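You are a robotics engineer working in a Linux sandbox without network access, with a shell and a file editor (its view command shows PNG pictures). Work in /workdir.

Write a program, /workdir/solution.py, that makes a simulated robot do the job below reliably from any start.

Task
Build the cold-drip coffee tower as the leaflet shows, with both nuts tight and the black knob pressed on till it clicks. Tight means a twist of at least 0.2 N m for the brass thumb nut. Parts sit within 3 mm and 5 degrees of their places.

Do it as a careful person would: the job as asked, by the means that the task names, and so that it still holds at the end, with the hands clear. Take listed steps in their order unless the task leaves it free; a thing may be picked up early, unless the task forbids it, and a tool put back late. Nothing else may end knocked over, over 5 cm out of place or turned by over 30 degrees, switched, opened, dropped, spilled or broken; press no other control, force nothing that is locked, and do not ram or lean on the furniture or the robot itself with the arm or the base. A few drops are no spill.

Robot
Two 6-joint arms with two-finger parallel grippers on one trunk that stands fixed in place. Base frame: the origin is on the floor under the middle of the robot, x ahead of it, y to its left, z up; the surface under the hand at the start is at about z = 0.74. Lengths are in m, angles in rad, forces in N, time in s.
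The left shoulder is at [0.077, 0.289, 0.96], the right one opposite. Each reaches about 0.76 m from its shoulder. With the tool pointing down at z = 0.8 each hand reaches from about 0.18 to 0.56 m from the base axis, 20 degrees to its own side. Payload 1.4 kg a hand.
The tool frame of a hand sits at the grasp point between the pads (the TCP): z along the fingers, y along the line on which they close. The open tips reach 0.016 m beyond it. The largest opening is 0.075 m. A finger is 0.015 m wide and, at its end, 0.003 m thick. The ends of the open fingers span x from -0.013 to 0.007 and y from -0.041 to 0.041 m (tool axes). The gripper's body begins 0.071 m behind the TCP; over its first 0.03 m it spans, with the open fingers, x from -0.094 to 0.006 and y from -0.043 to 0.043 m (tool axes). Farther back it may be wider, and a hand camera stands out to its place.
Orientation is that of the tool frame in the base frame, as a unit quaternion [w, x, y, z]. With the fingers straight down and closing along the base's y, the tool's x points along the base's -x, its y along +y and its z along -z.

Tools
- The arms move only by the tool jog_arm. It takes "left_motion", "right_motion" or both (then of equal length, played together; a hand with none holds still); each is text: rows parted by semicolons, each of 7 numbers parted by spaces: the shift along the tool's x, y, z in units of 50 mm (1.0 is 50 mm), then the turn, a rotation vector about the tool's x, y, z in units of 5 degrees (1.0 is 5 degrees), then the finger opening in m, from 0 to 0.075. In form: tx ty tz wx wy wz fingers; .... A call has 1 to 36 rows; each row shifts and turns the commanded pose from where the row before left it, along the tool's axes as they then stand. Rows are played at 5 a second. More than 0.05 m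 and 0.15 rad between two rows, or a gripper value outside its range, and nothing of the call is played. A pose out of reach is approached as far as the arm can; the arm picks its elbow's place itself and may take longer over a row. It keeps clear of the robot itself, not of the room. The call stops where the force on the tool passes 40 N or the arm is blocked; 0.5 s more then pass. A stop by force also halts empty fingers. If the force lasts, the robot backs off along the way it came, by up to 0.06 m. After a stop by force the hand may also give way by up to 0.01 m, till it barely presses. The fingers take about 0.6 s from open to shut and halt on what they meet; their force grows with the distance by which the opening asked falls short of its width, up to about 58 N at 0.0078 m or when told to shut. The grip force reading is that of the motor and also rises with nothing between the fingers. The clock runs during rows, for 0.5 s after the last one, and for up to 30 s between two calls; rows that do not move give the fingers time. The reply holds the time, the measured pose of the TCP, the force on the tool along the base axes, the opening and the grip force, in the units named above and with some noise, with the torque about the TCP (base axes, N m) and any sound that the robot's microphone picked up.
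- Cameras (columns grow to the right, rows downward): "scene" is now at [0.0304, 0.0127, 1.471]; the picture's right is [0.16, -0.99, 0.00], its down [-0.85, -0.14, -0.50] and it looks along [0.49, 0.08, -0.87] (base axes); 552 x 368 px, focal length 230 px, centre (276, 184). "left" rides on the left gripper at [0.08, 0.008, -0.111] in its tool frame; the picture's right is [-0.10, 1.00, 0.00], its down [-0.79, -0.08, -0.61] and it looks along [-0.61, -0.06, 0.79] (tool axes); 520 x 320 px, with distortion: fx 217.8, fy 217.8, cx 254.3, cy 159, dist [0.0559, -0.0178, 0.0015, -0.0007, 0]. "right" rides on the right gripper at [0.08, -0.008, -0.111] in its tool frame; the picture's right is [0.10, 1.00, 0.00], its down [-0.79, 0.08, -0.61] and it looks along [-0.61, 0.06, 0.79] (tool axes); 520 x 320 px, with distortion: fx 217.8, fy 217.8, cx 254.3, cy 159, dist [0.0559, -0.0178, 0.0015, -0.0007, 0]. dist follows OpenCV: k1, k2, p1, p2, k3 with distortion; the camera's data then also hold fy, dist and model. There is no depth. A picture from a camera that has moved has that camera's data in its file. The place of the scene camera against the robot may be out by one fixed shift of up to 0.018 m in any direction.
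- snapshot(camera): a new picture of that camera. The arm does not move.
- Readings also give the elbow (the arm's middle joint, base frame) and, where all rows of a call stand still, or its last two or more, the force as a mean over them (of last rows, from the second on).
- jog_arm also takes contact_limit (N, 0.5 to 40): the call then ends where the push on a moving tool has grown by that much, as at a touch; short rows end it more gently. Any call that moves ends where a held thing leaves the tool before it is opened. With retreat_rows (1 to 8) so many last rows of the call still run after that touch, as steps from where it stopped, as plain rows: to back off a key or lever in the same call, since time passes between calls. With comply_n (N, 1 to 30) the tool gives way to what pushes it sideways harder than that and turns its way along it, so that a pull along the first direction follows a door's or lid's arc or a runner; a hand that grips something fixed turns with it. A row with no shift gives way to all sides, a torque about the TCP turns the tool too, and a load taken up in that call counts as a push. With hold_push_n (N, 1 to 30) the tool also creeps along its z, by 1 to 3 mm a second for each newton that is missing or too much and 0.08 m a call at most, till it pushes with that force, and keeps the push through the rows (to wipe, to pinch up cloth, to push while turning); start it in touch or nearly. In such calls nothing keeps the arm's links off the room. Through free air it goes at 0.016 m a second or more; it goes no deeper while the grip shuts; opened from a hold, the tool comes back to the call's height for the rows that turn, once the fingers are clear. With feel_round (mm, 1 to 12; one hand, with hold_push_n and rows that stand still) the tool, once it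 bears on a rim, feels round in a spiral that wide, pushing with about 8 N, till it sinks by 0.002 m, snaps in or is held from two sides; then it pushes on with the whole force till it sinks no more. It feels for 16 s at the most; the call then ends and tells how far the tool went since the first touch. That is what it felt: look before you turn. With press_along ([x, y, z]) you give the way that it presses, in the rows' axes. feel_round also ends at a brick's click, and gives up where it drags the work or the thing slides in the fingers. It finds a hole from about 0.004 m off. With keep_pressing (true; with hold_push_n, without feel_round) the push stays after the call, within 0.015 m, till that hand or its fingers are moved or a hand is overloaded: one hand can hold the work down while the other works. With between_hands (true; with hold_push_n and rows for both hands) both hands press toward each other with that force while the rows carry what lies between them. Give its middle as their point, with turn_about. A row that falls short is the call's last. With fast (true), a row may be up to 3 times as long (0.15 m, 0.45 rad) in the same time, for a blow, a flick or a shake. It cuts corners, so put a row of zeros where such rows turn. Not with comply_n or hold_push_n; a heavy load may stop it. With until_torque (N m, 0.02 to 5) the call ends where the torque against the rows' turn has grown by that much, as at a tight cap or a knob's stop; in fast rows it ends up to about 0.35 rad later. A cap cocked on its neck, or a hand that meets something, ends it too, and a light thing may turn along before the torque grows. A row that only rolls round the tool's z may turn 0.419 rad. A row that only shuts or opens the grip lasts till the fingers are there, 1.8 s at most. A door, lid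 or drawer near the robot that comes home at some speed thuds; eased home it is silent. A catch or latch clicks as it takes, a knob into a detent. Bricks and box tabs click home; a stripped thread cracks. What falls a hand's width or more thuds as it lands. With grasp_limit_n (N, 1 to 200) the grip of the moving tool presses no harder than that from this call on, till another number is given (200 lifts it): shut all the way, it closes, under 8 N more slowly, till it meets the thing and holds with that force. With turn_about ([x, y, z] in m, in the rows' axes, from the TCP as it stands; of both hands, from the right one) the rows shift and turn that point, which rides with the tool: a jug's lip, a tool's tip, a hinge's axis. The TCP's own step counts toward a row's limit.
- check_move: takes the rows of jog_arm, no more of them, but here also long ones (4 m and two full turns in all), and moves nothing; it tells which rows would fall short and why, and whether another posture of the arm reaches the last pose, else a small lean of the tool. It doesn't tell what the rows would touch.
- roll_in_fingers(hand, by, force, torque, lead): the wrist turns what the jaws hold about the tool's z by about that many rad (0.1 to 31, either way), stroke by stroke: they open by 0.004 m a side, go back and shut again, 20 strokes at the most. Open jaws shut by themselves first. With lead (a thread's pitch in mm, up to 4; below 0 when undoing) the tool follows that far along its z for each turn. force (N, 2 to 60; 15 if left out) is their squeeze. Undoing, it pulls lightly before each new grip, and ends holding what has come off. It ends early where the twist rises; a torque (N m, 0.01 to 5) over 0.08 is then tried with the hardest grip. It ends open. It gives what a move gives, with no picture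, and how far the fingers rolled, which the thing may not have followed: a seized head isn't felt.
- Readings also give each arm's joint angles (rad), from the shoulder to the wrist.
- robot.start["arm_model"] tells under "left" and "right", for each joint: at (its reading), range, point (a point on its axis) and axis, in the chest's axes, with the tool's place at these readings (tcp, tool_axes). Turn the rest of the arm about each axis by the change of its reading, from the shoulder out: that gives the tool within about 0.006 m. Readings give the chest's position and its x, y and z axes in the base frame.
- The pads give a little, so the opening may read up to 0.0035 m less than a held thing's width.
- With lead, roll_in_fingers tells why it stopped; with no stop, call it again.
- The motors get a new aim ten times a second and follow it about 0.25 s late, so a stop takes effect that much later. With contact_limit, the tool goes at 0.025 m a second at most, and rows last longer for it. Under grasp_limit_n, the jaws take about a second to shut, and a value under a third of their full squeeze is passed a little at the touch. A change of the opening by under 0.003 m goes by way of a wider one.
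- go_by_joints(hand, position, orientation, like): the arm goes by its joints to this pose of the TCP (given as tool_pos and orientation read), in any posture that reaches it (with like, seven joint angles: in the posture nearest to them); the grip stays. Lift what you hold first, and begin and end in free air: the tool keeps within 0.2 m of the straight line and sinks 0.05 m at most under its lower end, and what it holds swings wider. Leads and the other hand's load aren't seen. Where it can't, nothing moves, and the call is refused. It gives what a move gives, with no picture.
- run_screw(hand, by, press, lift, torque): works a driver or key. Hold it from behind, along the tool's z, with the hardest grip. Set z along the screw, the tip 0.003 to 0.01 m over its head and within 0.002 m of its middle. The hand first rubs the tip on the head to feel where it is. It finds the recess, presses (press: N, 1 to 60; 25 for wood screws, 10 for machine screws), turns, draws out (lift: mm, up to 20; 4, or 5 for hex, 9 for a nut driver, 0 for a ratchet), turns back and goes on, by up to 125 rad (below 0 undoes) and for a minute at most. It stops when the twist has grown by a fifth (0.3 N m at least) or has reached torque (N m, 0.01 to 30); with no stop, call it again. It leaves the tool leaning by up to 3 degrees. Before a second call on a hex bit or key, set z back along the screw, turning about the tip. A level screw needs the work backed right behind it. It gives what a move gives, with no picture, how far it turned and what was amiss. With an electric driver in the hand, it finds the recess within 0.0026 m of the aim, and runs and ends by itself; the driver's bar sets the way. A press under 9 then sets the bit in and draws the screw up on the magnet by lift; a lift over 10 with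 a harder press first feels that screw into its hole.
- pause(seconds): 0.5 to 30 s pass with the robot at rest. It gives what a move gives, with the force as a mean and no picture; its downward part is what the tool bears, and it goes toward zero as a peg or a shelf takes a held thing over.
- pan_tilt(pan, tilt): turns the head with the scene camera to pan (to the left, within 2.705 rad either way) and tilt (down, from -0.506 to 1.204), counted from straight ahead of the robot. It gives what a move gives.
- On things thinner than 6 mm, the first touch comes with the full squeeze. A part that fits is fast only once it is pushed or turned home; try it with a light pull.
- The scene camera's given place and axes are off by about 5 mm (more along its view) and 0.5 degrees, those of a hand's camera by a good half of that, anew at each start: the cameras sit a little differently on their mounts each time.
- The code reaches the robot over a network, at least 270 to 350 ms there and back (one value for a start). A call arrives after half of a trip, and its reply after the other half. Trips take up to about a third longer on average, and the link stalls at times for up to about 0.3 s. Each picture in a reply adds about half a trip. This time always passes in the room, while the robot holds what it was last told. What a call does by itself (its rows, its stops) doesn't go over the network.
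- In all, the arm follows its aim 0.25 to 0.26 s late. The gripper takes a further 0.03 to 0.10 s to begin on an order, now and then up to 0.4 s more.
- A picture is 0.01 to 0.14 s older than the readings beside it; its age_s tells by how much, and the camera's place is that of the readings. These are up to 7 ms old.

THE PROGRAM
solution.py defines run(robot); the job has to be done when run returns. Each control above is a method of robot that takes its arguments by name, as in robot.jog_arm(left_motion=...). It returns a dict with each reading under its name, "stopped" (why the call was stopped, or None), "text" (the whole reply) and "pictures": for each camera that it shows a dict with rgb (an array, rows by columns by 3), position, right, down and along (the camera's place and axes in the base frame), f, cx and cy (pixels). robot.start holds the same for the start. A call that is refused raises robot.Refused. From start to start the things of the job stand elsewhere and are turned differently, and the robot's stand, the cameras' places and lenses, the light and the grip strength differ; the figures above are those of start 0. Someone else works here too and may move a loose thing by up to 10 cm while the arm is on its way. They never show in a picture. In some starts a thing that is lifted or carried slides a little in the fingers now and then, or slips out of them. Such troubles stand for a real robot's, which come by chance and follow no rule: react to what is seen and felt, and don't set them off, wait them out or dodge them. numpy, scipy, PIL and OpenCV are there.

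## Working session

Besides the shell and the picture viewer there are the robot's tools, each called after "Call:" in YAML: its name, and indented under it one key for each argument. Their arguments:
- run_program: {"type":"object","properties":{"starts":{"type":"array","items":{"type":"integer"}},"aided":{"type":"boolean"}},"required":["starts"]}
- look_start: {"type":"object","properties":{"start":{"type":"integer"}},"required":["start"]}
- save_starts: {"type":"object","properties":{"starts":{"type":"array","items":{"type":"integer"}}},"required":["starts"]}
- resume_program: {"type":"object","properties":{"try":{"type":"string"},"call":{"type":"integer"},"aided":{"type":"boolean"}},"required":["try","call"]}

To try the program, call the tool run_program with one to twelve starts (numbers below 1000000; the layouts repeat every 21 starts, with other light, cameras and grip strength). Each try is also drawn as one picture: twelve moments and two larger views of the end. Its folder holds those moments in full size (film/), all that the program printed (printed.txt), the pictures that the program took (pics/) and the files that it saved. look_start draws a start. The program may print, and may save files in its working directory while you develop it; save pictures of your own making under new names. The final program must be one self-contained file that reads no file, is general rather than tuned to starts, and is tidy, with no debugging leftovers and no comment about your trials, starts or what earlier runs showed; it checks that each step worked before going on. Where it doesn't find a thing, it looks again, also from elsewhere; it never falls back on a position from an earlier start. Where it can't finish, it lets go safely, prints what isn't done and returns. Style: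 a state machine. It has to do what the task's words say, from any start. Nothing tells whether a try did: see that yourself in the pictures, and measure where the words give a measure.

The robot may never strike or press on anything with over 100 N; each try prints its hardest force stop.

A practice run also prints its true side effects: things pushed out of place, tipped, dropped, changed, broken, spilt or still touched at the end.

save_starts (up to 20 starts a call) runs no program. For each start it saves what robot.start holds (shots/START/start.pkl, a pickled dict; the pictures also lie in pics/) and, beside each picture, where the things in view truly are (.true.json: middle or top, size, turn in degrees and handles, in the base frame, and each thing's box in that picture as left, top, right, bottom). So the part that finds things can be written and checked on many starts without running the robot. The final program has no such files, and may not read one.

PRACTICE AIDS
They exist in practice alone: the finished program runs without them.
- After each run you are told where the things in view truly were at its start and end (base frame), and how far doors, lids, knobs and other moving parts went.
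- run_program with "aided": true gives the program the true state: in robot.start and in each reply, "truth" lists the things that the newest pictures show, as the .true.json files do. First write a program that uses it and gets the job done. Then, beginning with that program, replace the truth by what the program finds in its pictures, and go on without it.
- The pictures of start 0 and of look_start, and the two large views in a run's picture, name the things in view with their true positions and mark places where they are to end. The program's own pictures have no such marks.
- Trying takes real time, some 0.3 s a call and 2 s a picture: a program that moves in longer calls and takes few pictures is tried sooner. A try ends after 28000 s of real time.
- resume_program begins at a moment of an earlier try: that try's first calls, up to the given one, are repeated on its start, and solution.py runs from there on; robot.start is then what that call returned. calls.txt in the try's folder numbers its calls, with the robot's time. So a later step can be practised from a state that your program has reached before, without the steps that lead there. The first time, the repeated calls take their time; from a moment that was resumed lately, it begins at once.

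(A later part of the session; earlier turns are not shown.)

View /workdir/tmp/a.png

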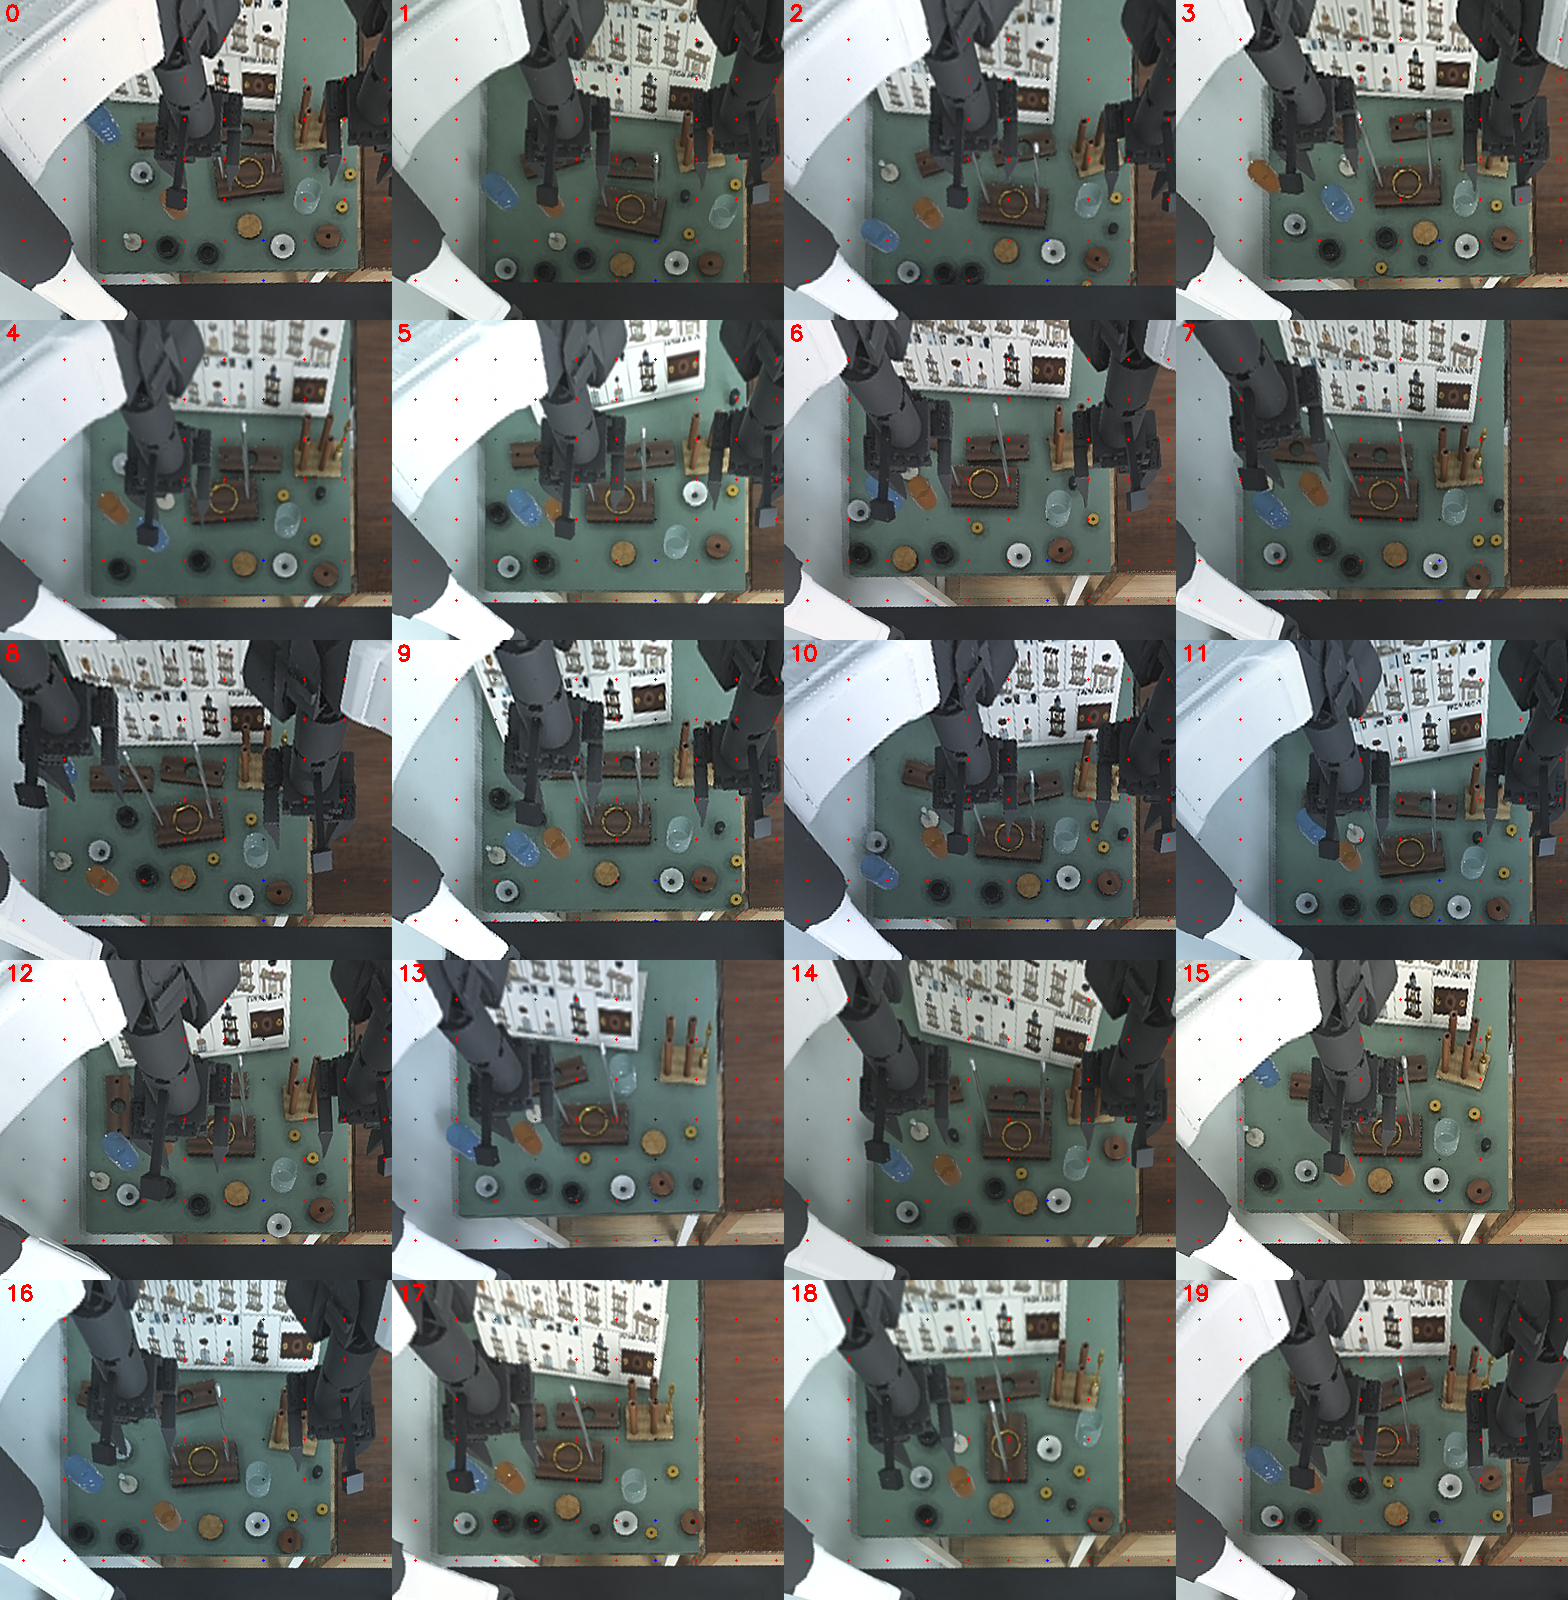

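```bash
cd /workdir; ls -la . dev runs runs/005* | head -100; wc -l dev/*.py
```

```text
.:
total 40
drwxr-xr-x  8 agent agent 4096 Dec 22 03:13 .
drwxr-xr-x 22 root  root  4096 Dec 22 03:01 ..
drwxr-xr-x  2 agent agent 4096 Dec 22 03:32 dev
drwxr-xr-x  2 agent agent 4096 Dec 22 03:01 pics
drwxr-xr-x  6 agent agent 4096 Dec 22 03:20 runs
drwxr-xr-x 22 agent agent 4096 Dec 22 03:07 shots
-rw-r--r--  1 agent agent 5698 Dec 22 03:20 solution.py
drwxr-xr-x  3 agent agent 4096 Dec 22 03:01 start0
drwxr-xr-x  2 agent agent 4096 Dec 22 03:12 tmp

dev:
total 164
drwxr-xr-x 2 agent agent  4096 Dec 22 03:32 .
drwxr-xr-x 8 agent agent  4096 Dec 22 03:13 ..
-rw-r--r-- 1 agent agent   575 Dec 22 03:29 an1.py
-rw-r--r-- 1 agent agent  2352 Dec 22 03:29 an2.py
-rw-r--r-- 1 agent agent   688 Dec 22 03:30 an3.py
-rw-r--r-- 1 agent agent  2805 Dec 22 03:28 ba.py
-rw-r--r-- 1 agent agent  5783 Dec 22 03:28 ba2.py
-rw-r--r-- 1 agent agent  3676 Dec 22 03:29 bod1.pkl
-rw-r--r-- 1 agent agent 11482 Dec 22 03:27 cams0.pkl
-rw-r--r-- 1 agent agent 11516 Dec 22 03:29 cams1.pkl
-rw-r--r-- 1 agent agent   670 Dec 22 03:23 crop.py
-rw-r--r-- 1 agent agent  1509 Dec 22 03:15 e1.py
-rw-r--r-- 1 agent agent  1842 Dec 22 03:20 e2.py
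-rw-r--r-- 1 agent agent  8868 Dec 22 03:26 geo.py
-rw-r--r-- 1 agent agent  2730 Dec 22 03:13 kin.py
-rwxr-xr-x 1 agent agent   168 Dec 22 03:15 mk.sh
-rw-r--r-- 1 agent agent  1364 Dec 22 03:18 ov0.py
-rw-r--r-- 1 agent agent 52632 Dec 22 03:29 poses.pkl
-rw-r--r-- 1 agent agent  2297 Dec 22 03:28 shapes0.py
-rw-r--r-- 1 agent agent   695 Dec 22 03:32 top.py
-rw-r--r-- 1 agent agent  1968 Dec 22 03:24 tri.py
-rw-r--r-- 1 agent agent  1846 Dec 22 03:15 xlib.py

runs:
total 24
drwxr-xr-x 6 agent agent 4096 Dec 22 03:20 .
drwxr-xr-x 8 agent agent 4096 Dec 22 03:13 ..
drwxr-xr-x 3 agent agent 4096 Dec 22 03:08 002_start1
drwxr-xr-x 4 agent agent 4096 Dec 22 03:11 003_start0
drwxr-xr-x 4 agent agent 4096 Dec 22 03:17 004_start0
drwxr-xr-x 4 agent agent 4096 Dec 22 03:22 005_start0

runs/005_start0:
total 29404
drwxr-xr-x 4 agent agent     4096 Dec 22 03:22 .
drwxr-xr-x 6 agent agent     4096 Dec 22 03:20 ..
-rw-r--r-- 1 agent agent     1861 Jan  1  1970 calls.txt
drwxr-xr-x 2 agent agent     4096 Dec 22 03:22 film
-rw-r--r-- 1 agent agent  1511932 Jan  1  1970 film.png
drwxr-xr-x 2 agent agent     4096 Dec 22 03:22 pics
-rw-r--r-- 1 agent agent     5560 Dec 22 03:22 printed.txt
-rw-r--r-- 1 agent agent 28554344 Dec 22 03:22 rec.pkl
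-rw-r--r-- 1 agent agent     5698 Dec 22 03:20 solution.py
   12 dev/an1.py
   34 dev/an2.py
   14 dev/an3.py
   52 dev/ba.py
   84 dev/ba2.py
   12 dev/crop.py
   17 dev/e1.py
   25 dev/e2.py
  161 dev/geo.py
   55 dev/kin.py
   28 dev/ov0.py
   29 dev/shapes0.py
   12 dev/top.py
   26 dev/tri.py
   34 dev/xlib.py
  595 total
```

```bash
cd /workdir/dev; cat kin.py; cat xlib.py; cat mk.sh
```

```text
import numpy as np
from scipy.spatial.transform import Rotation as Rot
np.set_printoptions(precision=4,suppress=True,linewidth=200)
def Rx(a): c,s=np.cos(a),np.sin(a); return np.array([[1,0,0],[0,c,-s],[0,s,c]])
def Ry(a): c,s=np.cos(a),np.sin(a); return np.array([[c,0,s],[0,1,0],[-s,0,c]])
def Rz(a): c,s=np.cos(a),np.sin(a); return np.array([[c,-s,0],[s,c,0],[0,0,1]])
def q2R(q): return Rot.from_quat([q[1],q[2],q[3],q[0]]).as_matrix()
DOWN=np.diag([-1.,1,-1])
T0=np.array([[0,0,1.],[0,1,0],[-1,0,0]])
LO=np.array([-2.583,-1.536,0.035,-1.536,0.035,-2.059]);HI=np.array([3.019,2.059,3.054,1.536,3.107,2.059])
SG={'left':1,'right':-1}
def fk(h,q,full=False):
    s=SG[h]
    p=np.array([0.06,0.3*s,0.96]);R=Rz(-s*q[0]);pts=[p];ax=[np.array([0,0,-s*1.])]
    p=p+R@[0.02,0,0];pts.append(p);ax.append(R[:,1]);R=R@Ry(q[1])
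    p=p+R@[0,0,0.264];pts.append(p);ax.append(R[:,1]);R=R@Ry(q[2]-np.pi/2)
    p=p+R@[0.245,0,0.06];pts.append(p);ax.append(R[:,1]);R=R@Ry(q[3])
    p=p+R@[0.074,0,0];pts.append(p);ax.append(s*R[:,2]);R=R@Rz(s*(q[4]-np.pi/2))
    pts.append(p);ax.append(-s*R[:,0]);R=R@Rx(-s*q[5])
    p=p+R@[0.1663,0,-0.044];R=R@T0
    return (p,R,np.array(pts),np.array(ax)) if full else (p,R)
def ik(h,p,R):
    s=SG[h]
    W=np.asarray(p)-0.1663*R[:,2]-0.044*R[:,0]-[0.06,0.3*s,0.96]
    yaw=np.arctan2(W[1],W[0])
    M=Rz(-yaw)@R@T0.T
    b=np.arcsin(np.clip(M[1,0],-1,1));phi=np.arctan2(-M[2,0],M[0,0]);c=np.arctan2(-M[1,2],M[1,1])
    r=np.hypot(W[0],W[1])-0.02-0.074*np.cos(phi);z=W[2]+0.074*np.sin(phi)
    L1,L2=0.264,np.hypot(0.245,0.06);d=np.hypot(r,z)
    ca=(L1**2+d*d-L2**2)/(2*L1*d)
    if abs(ca)>1: return None
    q2=np.arctan2(r,z)-np.arccos(ca)
    er,ez=r-L1*np.sin(q2),z-L1*np.cos(q2)
    f=np.arctan2(-ez,er)+np.arctan2(0.06,0.245)
    return np.array([-s*yaw,q2,f-q2+np.pi/2,phi-f,np.pi/2+s*b,-s*c])
def margin(h,p,R):
    q=ik(h,p,R)
    return -9 if q is None else min((q-LO).min(),(HI-q).min())
def orient(yaw,pitch):
    return Rz(np.radians(yaw))@Ry(-np.radians(pitch))@DOWN
if __name__=='__main__':
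    import pickle
    for s in (0,13):
        st=pickle.load(open(f'/workdir/shots/{s}/start.pkl','rb'))
        for h in SG:
            q=np.delete(st[h+'_joint angles'],2)
            p,R=fk(h,q);print(p-st[h+'_tool_pos'],Rot.from_matrix(R.T@q2R(st[h+'_orientation'])).as_rotvec(),ik(h,p,R)-q)
    rs=np.arange(0.1,0.72,0.04)
    print('r    ',' '.join('%9.2f'%r for r in rs))
    for pitch in (-20,-10,0,10,20,30,40,45,50,60,70):
        out=[]
        for r in rs:
            zs=[z for z in np.arange(0.74,1.4,0.005) if margin('left',[0.06+r,0.3,z],orient(0,pitch))>0.03]
            out.append('%.2f-%.2f'%(zs[0],zs[-1]) if zs else '    -    ')
        print('%4d '%pitch,' '.join(out))
import pickle, time
class Log:
    def __init__(s,robot):
        s.r=robot; s.rec=[('start',{},robot.start)]; s.last=robot.start; s.start=robot.start; s.Refused=robot.Refused
    def __getattr__(s,name):
        f=getattr(s.r,name)
        def g(**kw):
            r=f(**kw); s.rec.append((name,kw,r))
            if 'left_tool_pos' in r: s.last=r
            return r
        return g
    def save(s): pickle.dump(s.rec,open('rec.pkl','wb'))
def meas(r,h): return np.array(r[h+'_tool_pos']),q2R(r[h+'_orientation'])
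def rv(R): return Rot.from_matrix(R).as_rotvec()
class Mover:
    def __init__(s,robot):
        s.r=robot; s.cmd={h:list(meas(robot.start,h)) for h in SG}; s.op={h:0.075 for h in SG}
    def rows(s,h,p,R,op,step,astep=0.12):
        p0,R0=s.cmd[h]; p=np.array(p,float); w=rv(R0.T@R)
        n=int(max(1,np.ceil(np.linalg.norm(p-p0)/step),np.ceil(np.linalg.norm(w)/astep)))
        rows=[];Rc=R0
        for i in range(n):
            t=Rc.T@(p-p0)/n/0.05
            rows.append(' '.join('%.5f'%x for x in [*t,*(np.degrees(w/n)/5),op])); Rc=Rc@Rot.from_rotvec(w/n).as_matrix()
            if margin(h,p0+(p-p0)*(i+1)/n,Rc)<0.02: raise RuntimeError('unreachable %s %s'%(h,p0+(p-p0)*(i+1)/n))
        s.cmd[h]=[p,R]
        return rows
    def move(s,h,p,R,op=None,step=0.03,astep=0.12,hold=0,**kw):
        if op is not None: s.op[h]=op
        rows=s.rows(h,p,R,s.op[h],step,astep)+['0 0 0 0 0 0 %.4f'%s.op[h]]*hold
        r=s.r.jog_arm(**{h+'_motion':';'.join(rows)},**kw)
        pm,Rm=meas(r,h)
        print(h,'cmd',np.round(p,4),'err',((pm-p)*1e3).round(1),np.degrees(rv(R.T@Rm)).round(2),'F',r[h+'_wrist_force'],'op',r[h+'_opening'],r[h+'_grasp_force'],r['stopped'],r['time'],[l for l in r['text'].split('\n') if not l.startswith(('left_','right_','time','chest','head','left joints','right joints'))])
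        return r
#!/bin/bash
# usage: mk.sh experiment.py  -> builds /workdir/solution.py
cd /workdir/dev
(sed '/^if __name__/,$d' kin.py; cat xlib.py; cat "$1") > /workdir/solution.py
```

```bash
cd /workdir/dev; cat geo.py; cat shapes0.py
```

```text
import cv2
from scipy.spatial import ConvexHull
from kin import *
MM=1e-3
def unit(v): return v/np.linalg.norm(v,axis=-1,keepdims=True)
def rotm(w): return Rot.from_rotvec(w).as_matrix()
def rotv(R): return Rot.from_matrix(R).as_rotvec()

class Turned:
    """Profile rows (r, z, mark) in mm, anticlockwise in the r-z plane. mark 1: a crease that shows; 0: shows in outline only; -1: unused."""
    def __init__(self, rows, at=(0,0), solid=True):
        rows=np.array(rows,float)
        self.at=np.array([*at,0.])*MM; self.v=rows[:,:2]*MM; self.mark=rows[:,2]; self.solid=solid
        self.update()
    def update(self):
        d=np.diff(self.v,axis=0); self.n=unit(np.c_[d[:,1],-d[:,0]])
    def edges(self, eye, step):
        e=eye-self.at; out=[]
        for j in np.nonzero((self.mark>=0)&(self.v[:,0]>0))[0]:
            r,z=self.v[j]; k=int(np.clip(2*np.pi*r/step,8,72)); a=np.arange(k)*2*np.pi/k+j
            u=np.c_[np.cos(a),np.sin(a),np.zeros(k)]
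            sight=np.c_[u@e-r,np.full(k,e[2]-z)]
            n0,n1=self.n[max(j-1,0)],self.n[min(j,len(self.n)-1)]
            f0,f1=sight@n0>0,sight@n1>0
            keep=(f0|f1) if self.mark[j]>0 else (f0^f1)
            m=unit(n0+n1); u=u[keep]
            out.append((u*r+[0,0,z],np.c_[-u[:,1],u[:,0],u[:,2]],u*m[0]+[0,0,m[1]],(f0^f1)[keep],np.tile([j,0],(len(u),1))))
        rho=np.hypot(e[0],e[1]); th=np.arctan2(e[1],e[0])
        for j in np.nonzero((self.n[:,0]>0.2)&(self.mark[:-1]>=0)|(self.n[:,0]>0.2)&(self.mark[1:]>=0))[0]:
            (r0,z0),(r1,z1)=self.v[j],self.v[j+1]; nr,nz=self.n[j]
            c=(r0-nz*(e[2]-z0)/nr)/max(rho,1e-6)
            if abs(c)>=1: continue
            k=int(np.clip(np.hypot(r1-r0,z1-z0)/step,1,30)); s=(np.arange(k)+.5)[:,None]/k
            for a in (th+np.arccos(c),th-np.arccos(c)):
                u=np.array([np.cos(a),np.sin(a),0]); p0,p1=u*r0+[0,0,z0],u*r1+[0,0,z1]
                out.append((p0+s*(p1-p0),np.tile(unit(p1-p0),(k,1)),np.tile(u*nr+[0,0,nz],(k,1)),np.ones(k,bool),np.c_[np.full(k,j),s]))
        X,T,N,sil,tag=(np.concatenate(c) for c in zip(*out))
        return X+self.at,T,N,sil,tag
    def hides(self, X, eye):
        if not self.solid: return np.zeros(len(X),bool)
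        P=(X-self.at)[:,None,:]; D=(eye-X)[:,None,:]
        r0,z0=self.v[:-1].T; dr,dz=np.diff(self.v,axis=0).T
        dz=np.where(abs(dz)<1e-6,1e-6,dz); Dz=np.where(abs(D[...,2])<1e-7,1e-7,D[...,2])
        t0=(z0-P[...,2])/Dz; t1=dz/Dz
        ax,ay=P[...,0]+t0*D[...,0],P[...,1]+t0*D[...,1]; bx,by=t1*D[...,0],t1*D[...,1]
        a=bx*bx+by*by-dr*dr; b=ax*bx+ay*by-r0*dr; c=ax*ax+ay*ay-r0*r0
        disc=b*b-a*c; root=np.sqrt(np.maximum(disc,0)); a=np.where(abs(a)<1e-18,1e-18,a)
        hit=np.zeros(disc.shape,bool)
        for s in ((-b+root)/a,(-b-root)/a):
            t=t0+s*t1
            hit|=(disc>0)&(s>=0)&(s<=1)&(t>0)&(t<1)
        return hit.any(1)

class Block:
    """Convex hull of corners in mm; lines lists the pairs of corners whose edge shows."""
    def __init__(self, corners, lines=()):
        self.v=np.array(corners,float)*MM; self.lines=lines; self.update()
    def update(self):
        self.planes=ConvexHull(self.v).equations
    def edges(self, eye, step):
        out=[(np.zeros((0,3)),np.zeros((0,3)),np.zeros((0,3)),np.zeros(0,bool),np.zeros((0,2)))]
        for j,(a,b) in enumerate(self.lines):
            p0,p1=self.v[a],self.v[b]
            faces=self.planes[(abs(self.planes@[*p0,1])<1e-7)&(abs(self.planes@[*p1,1])<1e-7)]
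            if not len(faces): continue
            front=faces@[*eye,1]>0
            if not front.any(): continue
            k=int(np.clip(np.linalg.norm(p1-p0)/step,1,30)); s=(np.arange(k)+.5)[:,None]/k
            out.append((p0+s*(p1-p0),np.tile(unit(p1-p0),(k,1)),np.tile(unit(faces[:,:3].mean(0)),(k,1)),np.full(k,not front.all()),np.c_[np.full(k,j),s]))
        return tuple(np.concatenate(c) for c in zip(*out))
    def hides(self, X, eye, grow=0.):
        a=X@self.planes[:,:3].T+self.planes[:,3]-grow; b=self.planes@[*eye,1]-grow
        t=a/np.where(abs(a-b)<1e-12,1e-12,a-b)
        enter=np.where((a>0)&(b<=0),t,0).max(1); leave=np.where((a<=0)&(b>0),t,1).min(1)
        return ~((a>0)&(b>0)).any(1)&(enter<leave)

def box(lx,ly,z0,z1,at=(0,0),lines=True):
    c=[(at[0]+sx*lx/2,at[1]+sy*ly/2,z) for z in (z0,z1) for sx,sy in ((-1,-1),(1,-1),(1,1),(-1,1))]
    return Block(c,[(i+k,(i+1)%4+k) for k in (0,4) for i in range(4)]+[(i,i+4) for i in range(4)] if lines else ())
def bore(r,z0,z1,at=(0,0)):
    return Turned([(r+1,z1,-1),(r,z1,1),(r,z0,-1)],at,solid=False)
def hoop(R,z,r):
    a=np.arange(10)*np.pi/4-np.pi/2
    return Turned([(R+r*np.cos(t),z+r*np.sin(t),0 if 0<i<9 else -1) for i,t in enumerate(a)])

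class Camera:
    def __init__(self, pic):
        self.f=pic['f']; self.c=np.array([pic['cx'],pic['cy']])-0.5; self.k=np.array(pic.get('dist',np.zeros(5)))
        self.p=np.array(pic['position'],float); self.R=Rot.from_matrix(np.array([pic['right'],pic['down'],pic['along']]).T).as_matrix()
        self.rgb=pic['rgb']; self.h,self.w=self.rgb.shape[:2]
        im=self.rgb.astype(np.float32)@np.float32([[.4,.6,.3],[.6,-.6,.3],[.2,0,-.6]])
        im=cv2.GaussianBlur(im,(0,0),0.6)
        self.gx=cv2.Scharr(im,-1,1,0,scale=1/32); self.gy=cv2.Scharr(im,-1,0,1,scale=1/32)
    def project(self, X):
        Y=(X-self.p)@self.R; z=np.maximum(Y[...,2],1e-3)
        x,y=Y[...,0]/z,Y[...,1]/z; r2=np.minimum(x*x+y*y,3); k1,k2,p1,p2,_=self.k
        s=1+k1*r2+k2*r2*r2
        return np.stack([x*s+2*p1*x*y+p2*(r2+2*x*x),y*s+2*p2*x*y+p1*(r2+2*y*y)],-1)*self.f+self.c
    def jacobian(self, X):
        Y=(X-self.p)@self.R; z=Y[:,2]; J=np.zeros((len(X),2,3))
        J[:,0,0]=J[:,1,1]=self.f/z; J[:,:,2]=-self.f*Y[:,:2]/z[:,None]**2
        return J@self.R.T
    def inside(self, uv, rim=3):
        return (uv[...,0]>rim)&(uv[...,0]<self.w-1-rim)&(uv[...,1]>rim)&(uv[...,1]<self.h-1-rim)
    def sample(self, im, uv, how=cv2.INTER_CUBIC):
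        uv=uv.astype(np.float32)
        return cv2.remap(im,uv[...,0],uv[...,1],how,borderMode=cv2.BORDER_REPLICATE)
    def profile(self, uv, n, d):
        at=uv[:,None]+d[None,:,None]*n[:,None]; t=np.c_[-n[:,1],n[:,0]][:,None]
        gx=sum(self.sample(self.gx,at+s*t) for s in (-1,0,1))/3; gy=sum(self.sample(self.gy,at+s*t) for s in (-1,0,1))/3
        nx,ny=n[:,0,None,None],n[:,1,None,None]
        return np.linalg.norm(gx*nx+gy*ny,axis=2),np.linalg.norm(gy*nx-gx*ny,axis=2)
    def nearest_edge(self, uv, n, sigma):
        K=int(np.ceil(2.5*sigma*2))+2; d=np.arange(-K,K+1)*.5
        g,gt=self.profile(uv,n,d)
        mid=g[:,2:-2]; peak=(mid>=g[:,1:-3])&(mid>g[:,3:-1])&(gt[:,2:-2]<0.6*mid+0.7)
        good=mid**2/(mid**2+3.0**2)
        score=peak*good*mid**0.3*np.exp(-.5*(d[2:-2]/sigma)**2)
        j=score.argmax(1); i=np.arange(len(uv)); a,b,c=g[i,j+1],g[i,j+2],g[i,j+3]
        off=d[j+2]+.25*(a-c)/np.minimum(a-2*b+c,-1e-6)
        ok=score[i,j]>0
        return np.where(ok,off,0),np.where(ok,good[i,j],0)
    def edge_maps(self, blur):
        maps=[]
        for a in np.arange(12)*np.pi/12:
            c,s=np.float32(np.cos(a)),np.float32(np.sin(a))
            g=np.linalg.norm(self.gx*c+self.gy*s,axis=2); gt=np.linalg.norm(self.gy*c-self.gx*s,axis=2)
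            m=np.maximum(g-1.5*gt-0.5,0); m=m/(m+3+1.0*cv2.GaussianBlur(g,(0,0),2.5))
            maps.append(cv2.GaussianBlur(m,(0,0),blur)-cv2.GaussianBlur(m,(0,0),3*blur+2))
        return np.array(maps)

class Body:
    def __init__(self,name,pieces,p,R,clear=False):
        self.name,self.pieces,self.p,self.R=name,pieces,np.array(p,float),R
    def hides(self,X,eye):
        Xl,el=(X-self.p)@self.R,(eye-self.p)@self.R
        h=np.zeros(len(X),bool)
        for pc in self.pieces:
            if isinstance(pc,Turned):
                mid=pc.at+[0,0,(pc.v[:,1].min()+pc.v[:,1].max())/2]; rad=np.hypot(pc.v[:,0].max(),np.ptp(pc.v[:,1])/2)
            else:
                mid=pc.v.mean(0); rad=np.linalg.norm(pc.v-mid,axis=1).max()
            d=unit(el-Xl); near=np.linalg.norm(np.cross(mid-Xl,d),axis=1)<rad
            if near.any(): h[near]|=pc.hides(Xl[near],el)
        return h
    def edges(self,cam,px=3.5):
        el=(cam.p-self.p)@self.R; step=px*np.linalg.norm(el)/cam.f
        out=[]
        for k,pc in enumerate(self.pieces):
            X,T,N,sil,tag=pc.edges(el,step)
            out.append((X@self.R.T+self.p,T@self.R.T,N@self.R.T,sil,np.c_[np.full(len(X),k),tag]))
        return tuple(np.concatenate(c) for c in zip(*out))
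def visible_edges(cam,body,bodies,px=3.5):
    X,T,N,sil,tag=body.edges(cam,px)
    keep=cam.inside(cam.project(X))&((X-cam.p)@cam.R[:,2]>0.03)
    for b in bodies:
        if keep.any(): keep[keep]=~b.hides(X[keep]+N[keep]*3e-4,cam.p)
    return X[keep],T[keep],sil[keep],tag[keep]
def normals(cam,X,T):
    t=unit(cam.project(X+T*1e-4)-cam.project(X))
    return np.c_[-t[:,1],t[:,0]]
from geo import *
def rod(x): return Turned([(4,14,-1),(4,231,0),(2.5,234,0),(0,234,-1)],(x,0))
def make():
  return {
 'base':[box(164,96,0,14),hoop(33,16,2),rod(58),rod(-58)],
 'cork':[Turned([(0,0,-1),(29.5,0,1),(29.5,10,1),(0,10,-1)])],
 'carafe':[Turned([(0,0,-1),(29,0,1),(29,58,1),(26,58,0),(26,4,-1),(0,4,-1)])],
 'funnel':[Turned([(8,0,-1),(23,0,-1),(23,8,-1),(29,8,1),(29,15,1),(25,15,-1),(8,3,1),(8,0,-1)])],
 'pillar':[Turned([(5,0,-1),(9,0,1),(9,90,1),(5,90,1),(5,0,-1)])],
 'shelf':[box(152,58,0,10),bore(20,0,10),bore(5,0,10,(58,0)),bore(5,0,10,(-58,0))],
 'collar':[Turned([(16,0,-1),(18.5,0,-1),(18.5,10,-1),(25,10,1),(25,16,1),(16,16,1),(16,0,-1)])],
 'amber':[Turned([(0,0,-1),(14,0,1),(14,10,-1),(26,10,1),(26,66,1),(23,66,0),(23,14,-1),(0,14,-1)])],
 'filter':[Turned([(0,0,-1),(21.5,0,0),(21.5,5,1),(3,5,-1),(3,31,-1),(5.5,31,0),(5.5,43,1),(0,43,-1)])],
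 'dish':[Turned([(8,0,-1),(20,0,-1),(20,6,-1),(26,6,1),(26,14,1),(22,14,-1),(8,3,1),(8,0,-1)])],
 'flask':[Turned([(0,0,-1),(14,0,1),(14,10,-1),(29,10,1),(29,78,1),(26,78,0),(26,14,-1),(0,14,-1)])],
 'lid':[Turned([(6,0,-1),(23,0,-1),(23,7,-1),(29,7,1),(29,13,1),(6,16,1),(6,0,-1)])],
 'nut':[Turned([(4,0,-1),(13,0,1),(13,12,1),(4,12,1),(4,0,-1)])],
 'knob':[Turned([(0,0,-1),(8,0,1),(8,7,0),(10.5,14,0),(10.5,22,0),(8,26,0),(4,28,0),(0,28,-1)])],
 'needle':[Turned([(0,0,-1),(5,0,1),(5,4,1),(2.5,4,-1),(2.5,60,0),(5,60,0),(5,72,0),(2.5,72,0),(2.5,82,0),(0,84,-1)])],
 'rack':[box(124,80,0,8),Turned([(8,8,0),(8,30,1),(0,30,-1)],(48,0))],
 }
NAMES={'tower base':'base','cork mat':'cork','glass carafe':'carafe','white funnel lid':'funnel','wooden pillar':'pillar','tower shelf':'shelf','black collar':'collar','amber grounds cylinder':'amber','ceramic filter disc':'filter','steel drip dish':'dish','blue water flask':'flask'}
def finger(s,op,side):
    o=op*500
    sec=lambda z,x0,x1,y0,y1:[(x,s*(o+y),z) for x in (x0,x1) for y in (y0,y1)]
    a,b,c,d=sec(15,-4,8,-.5,4),sec(0,-12,9,-.5,8),sec(-52,-62,10,2,23),sec(-72,-90,10,3,26)
    return [Block(a+b),Block(b+c),Block(c+d),Block(sec(-64,-2,10,-36,26)+sec(-78,-2,10,-36,26)) if s==side else Block(d+sec(-80,-90,0,3,26))]
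def gripper(op,side):
    return finger(1,op,side)+finger(-1,op,side)+[Block([(x,y,z) for x in (-94,8) for y in (-44,44) for z in (-71,-150)])]
```

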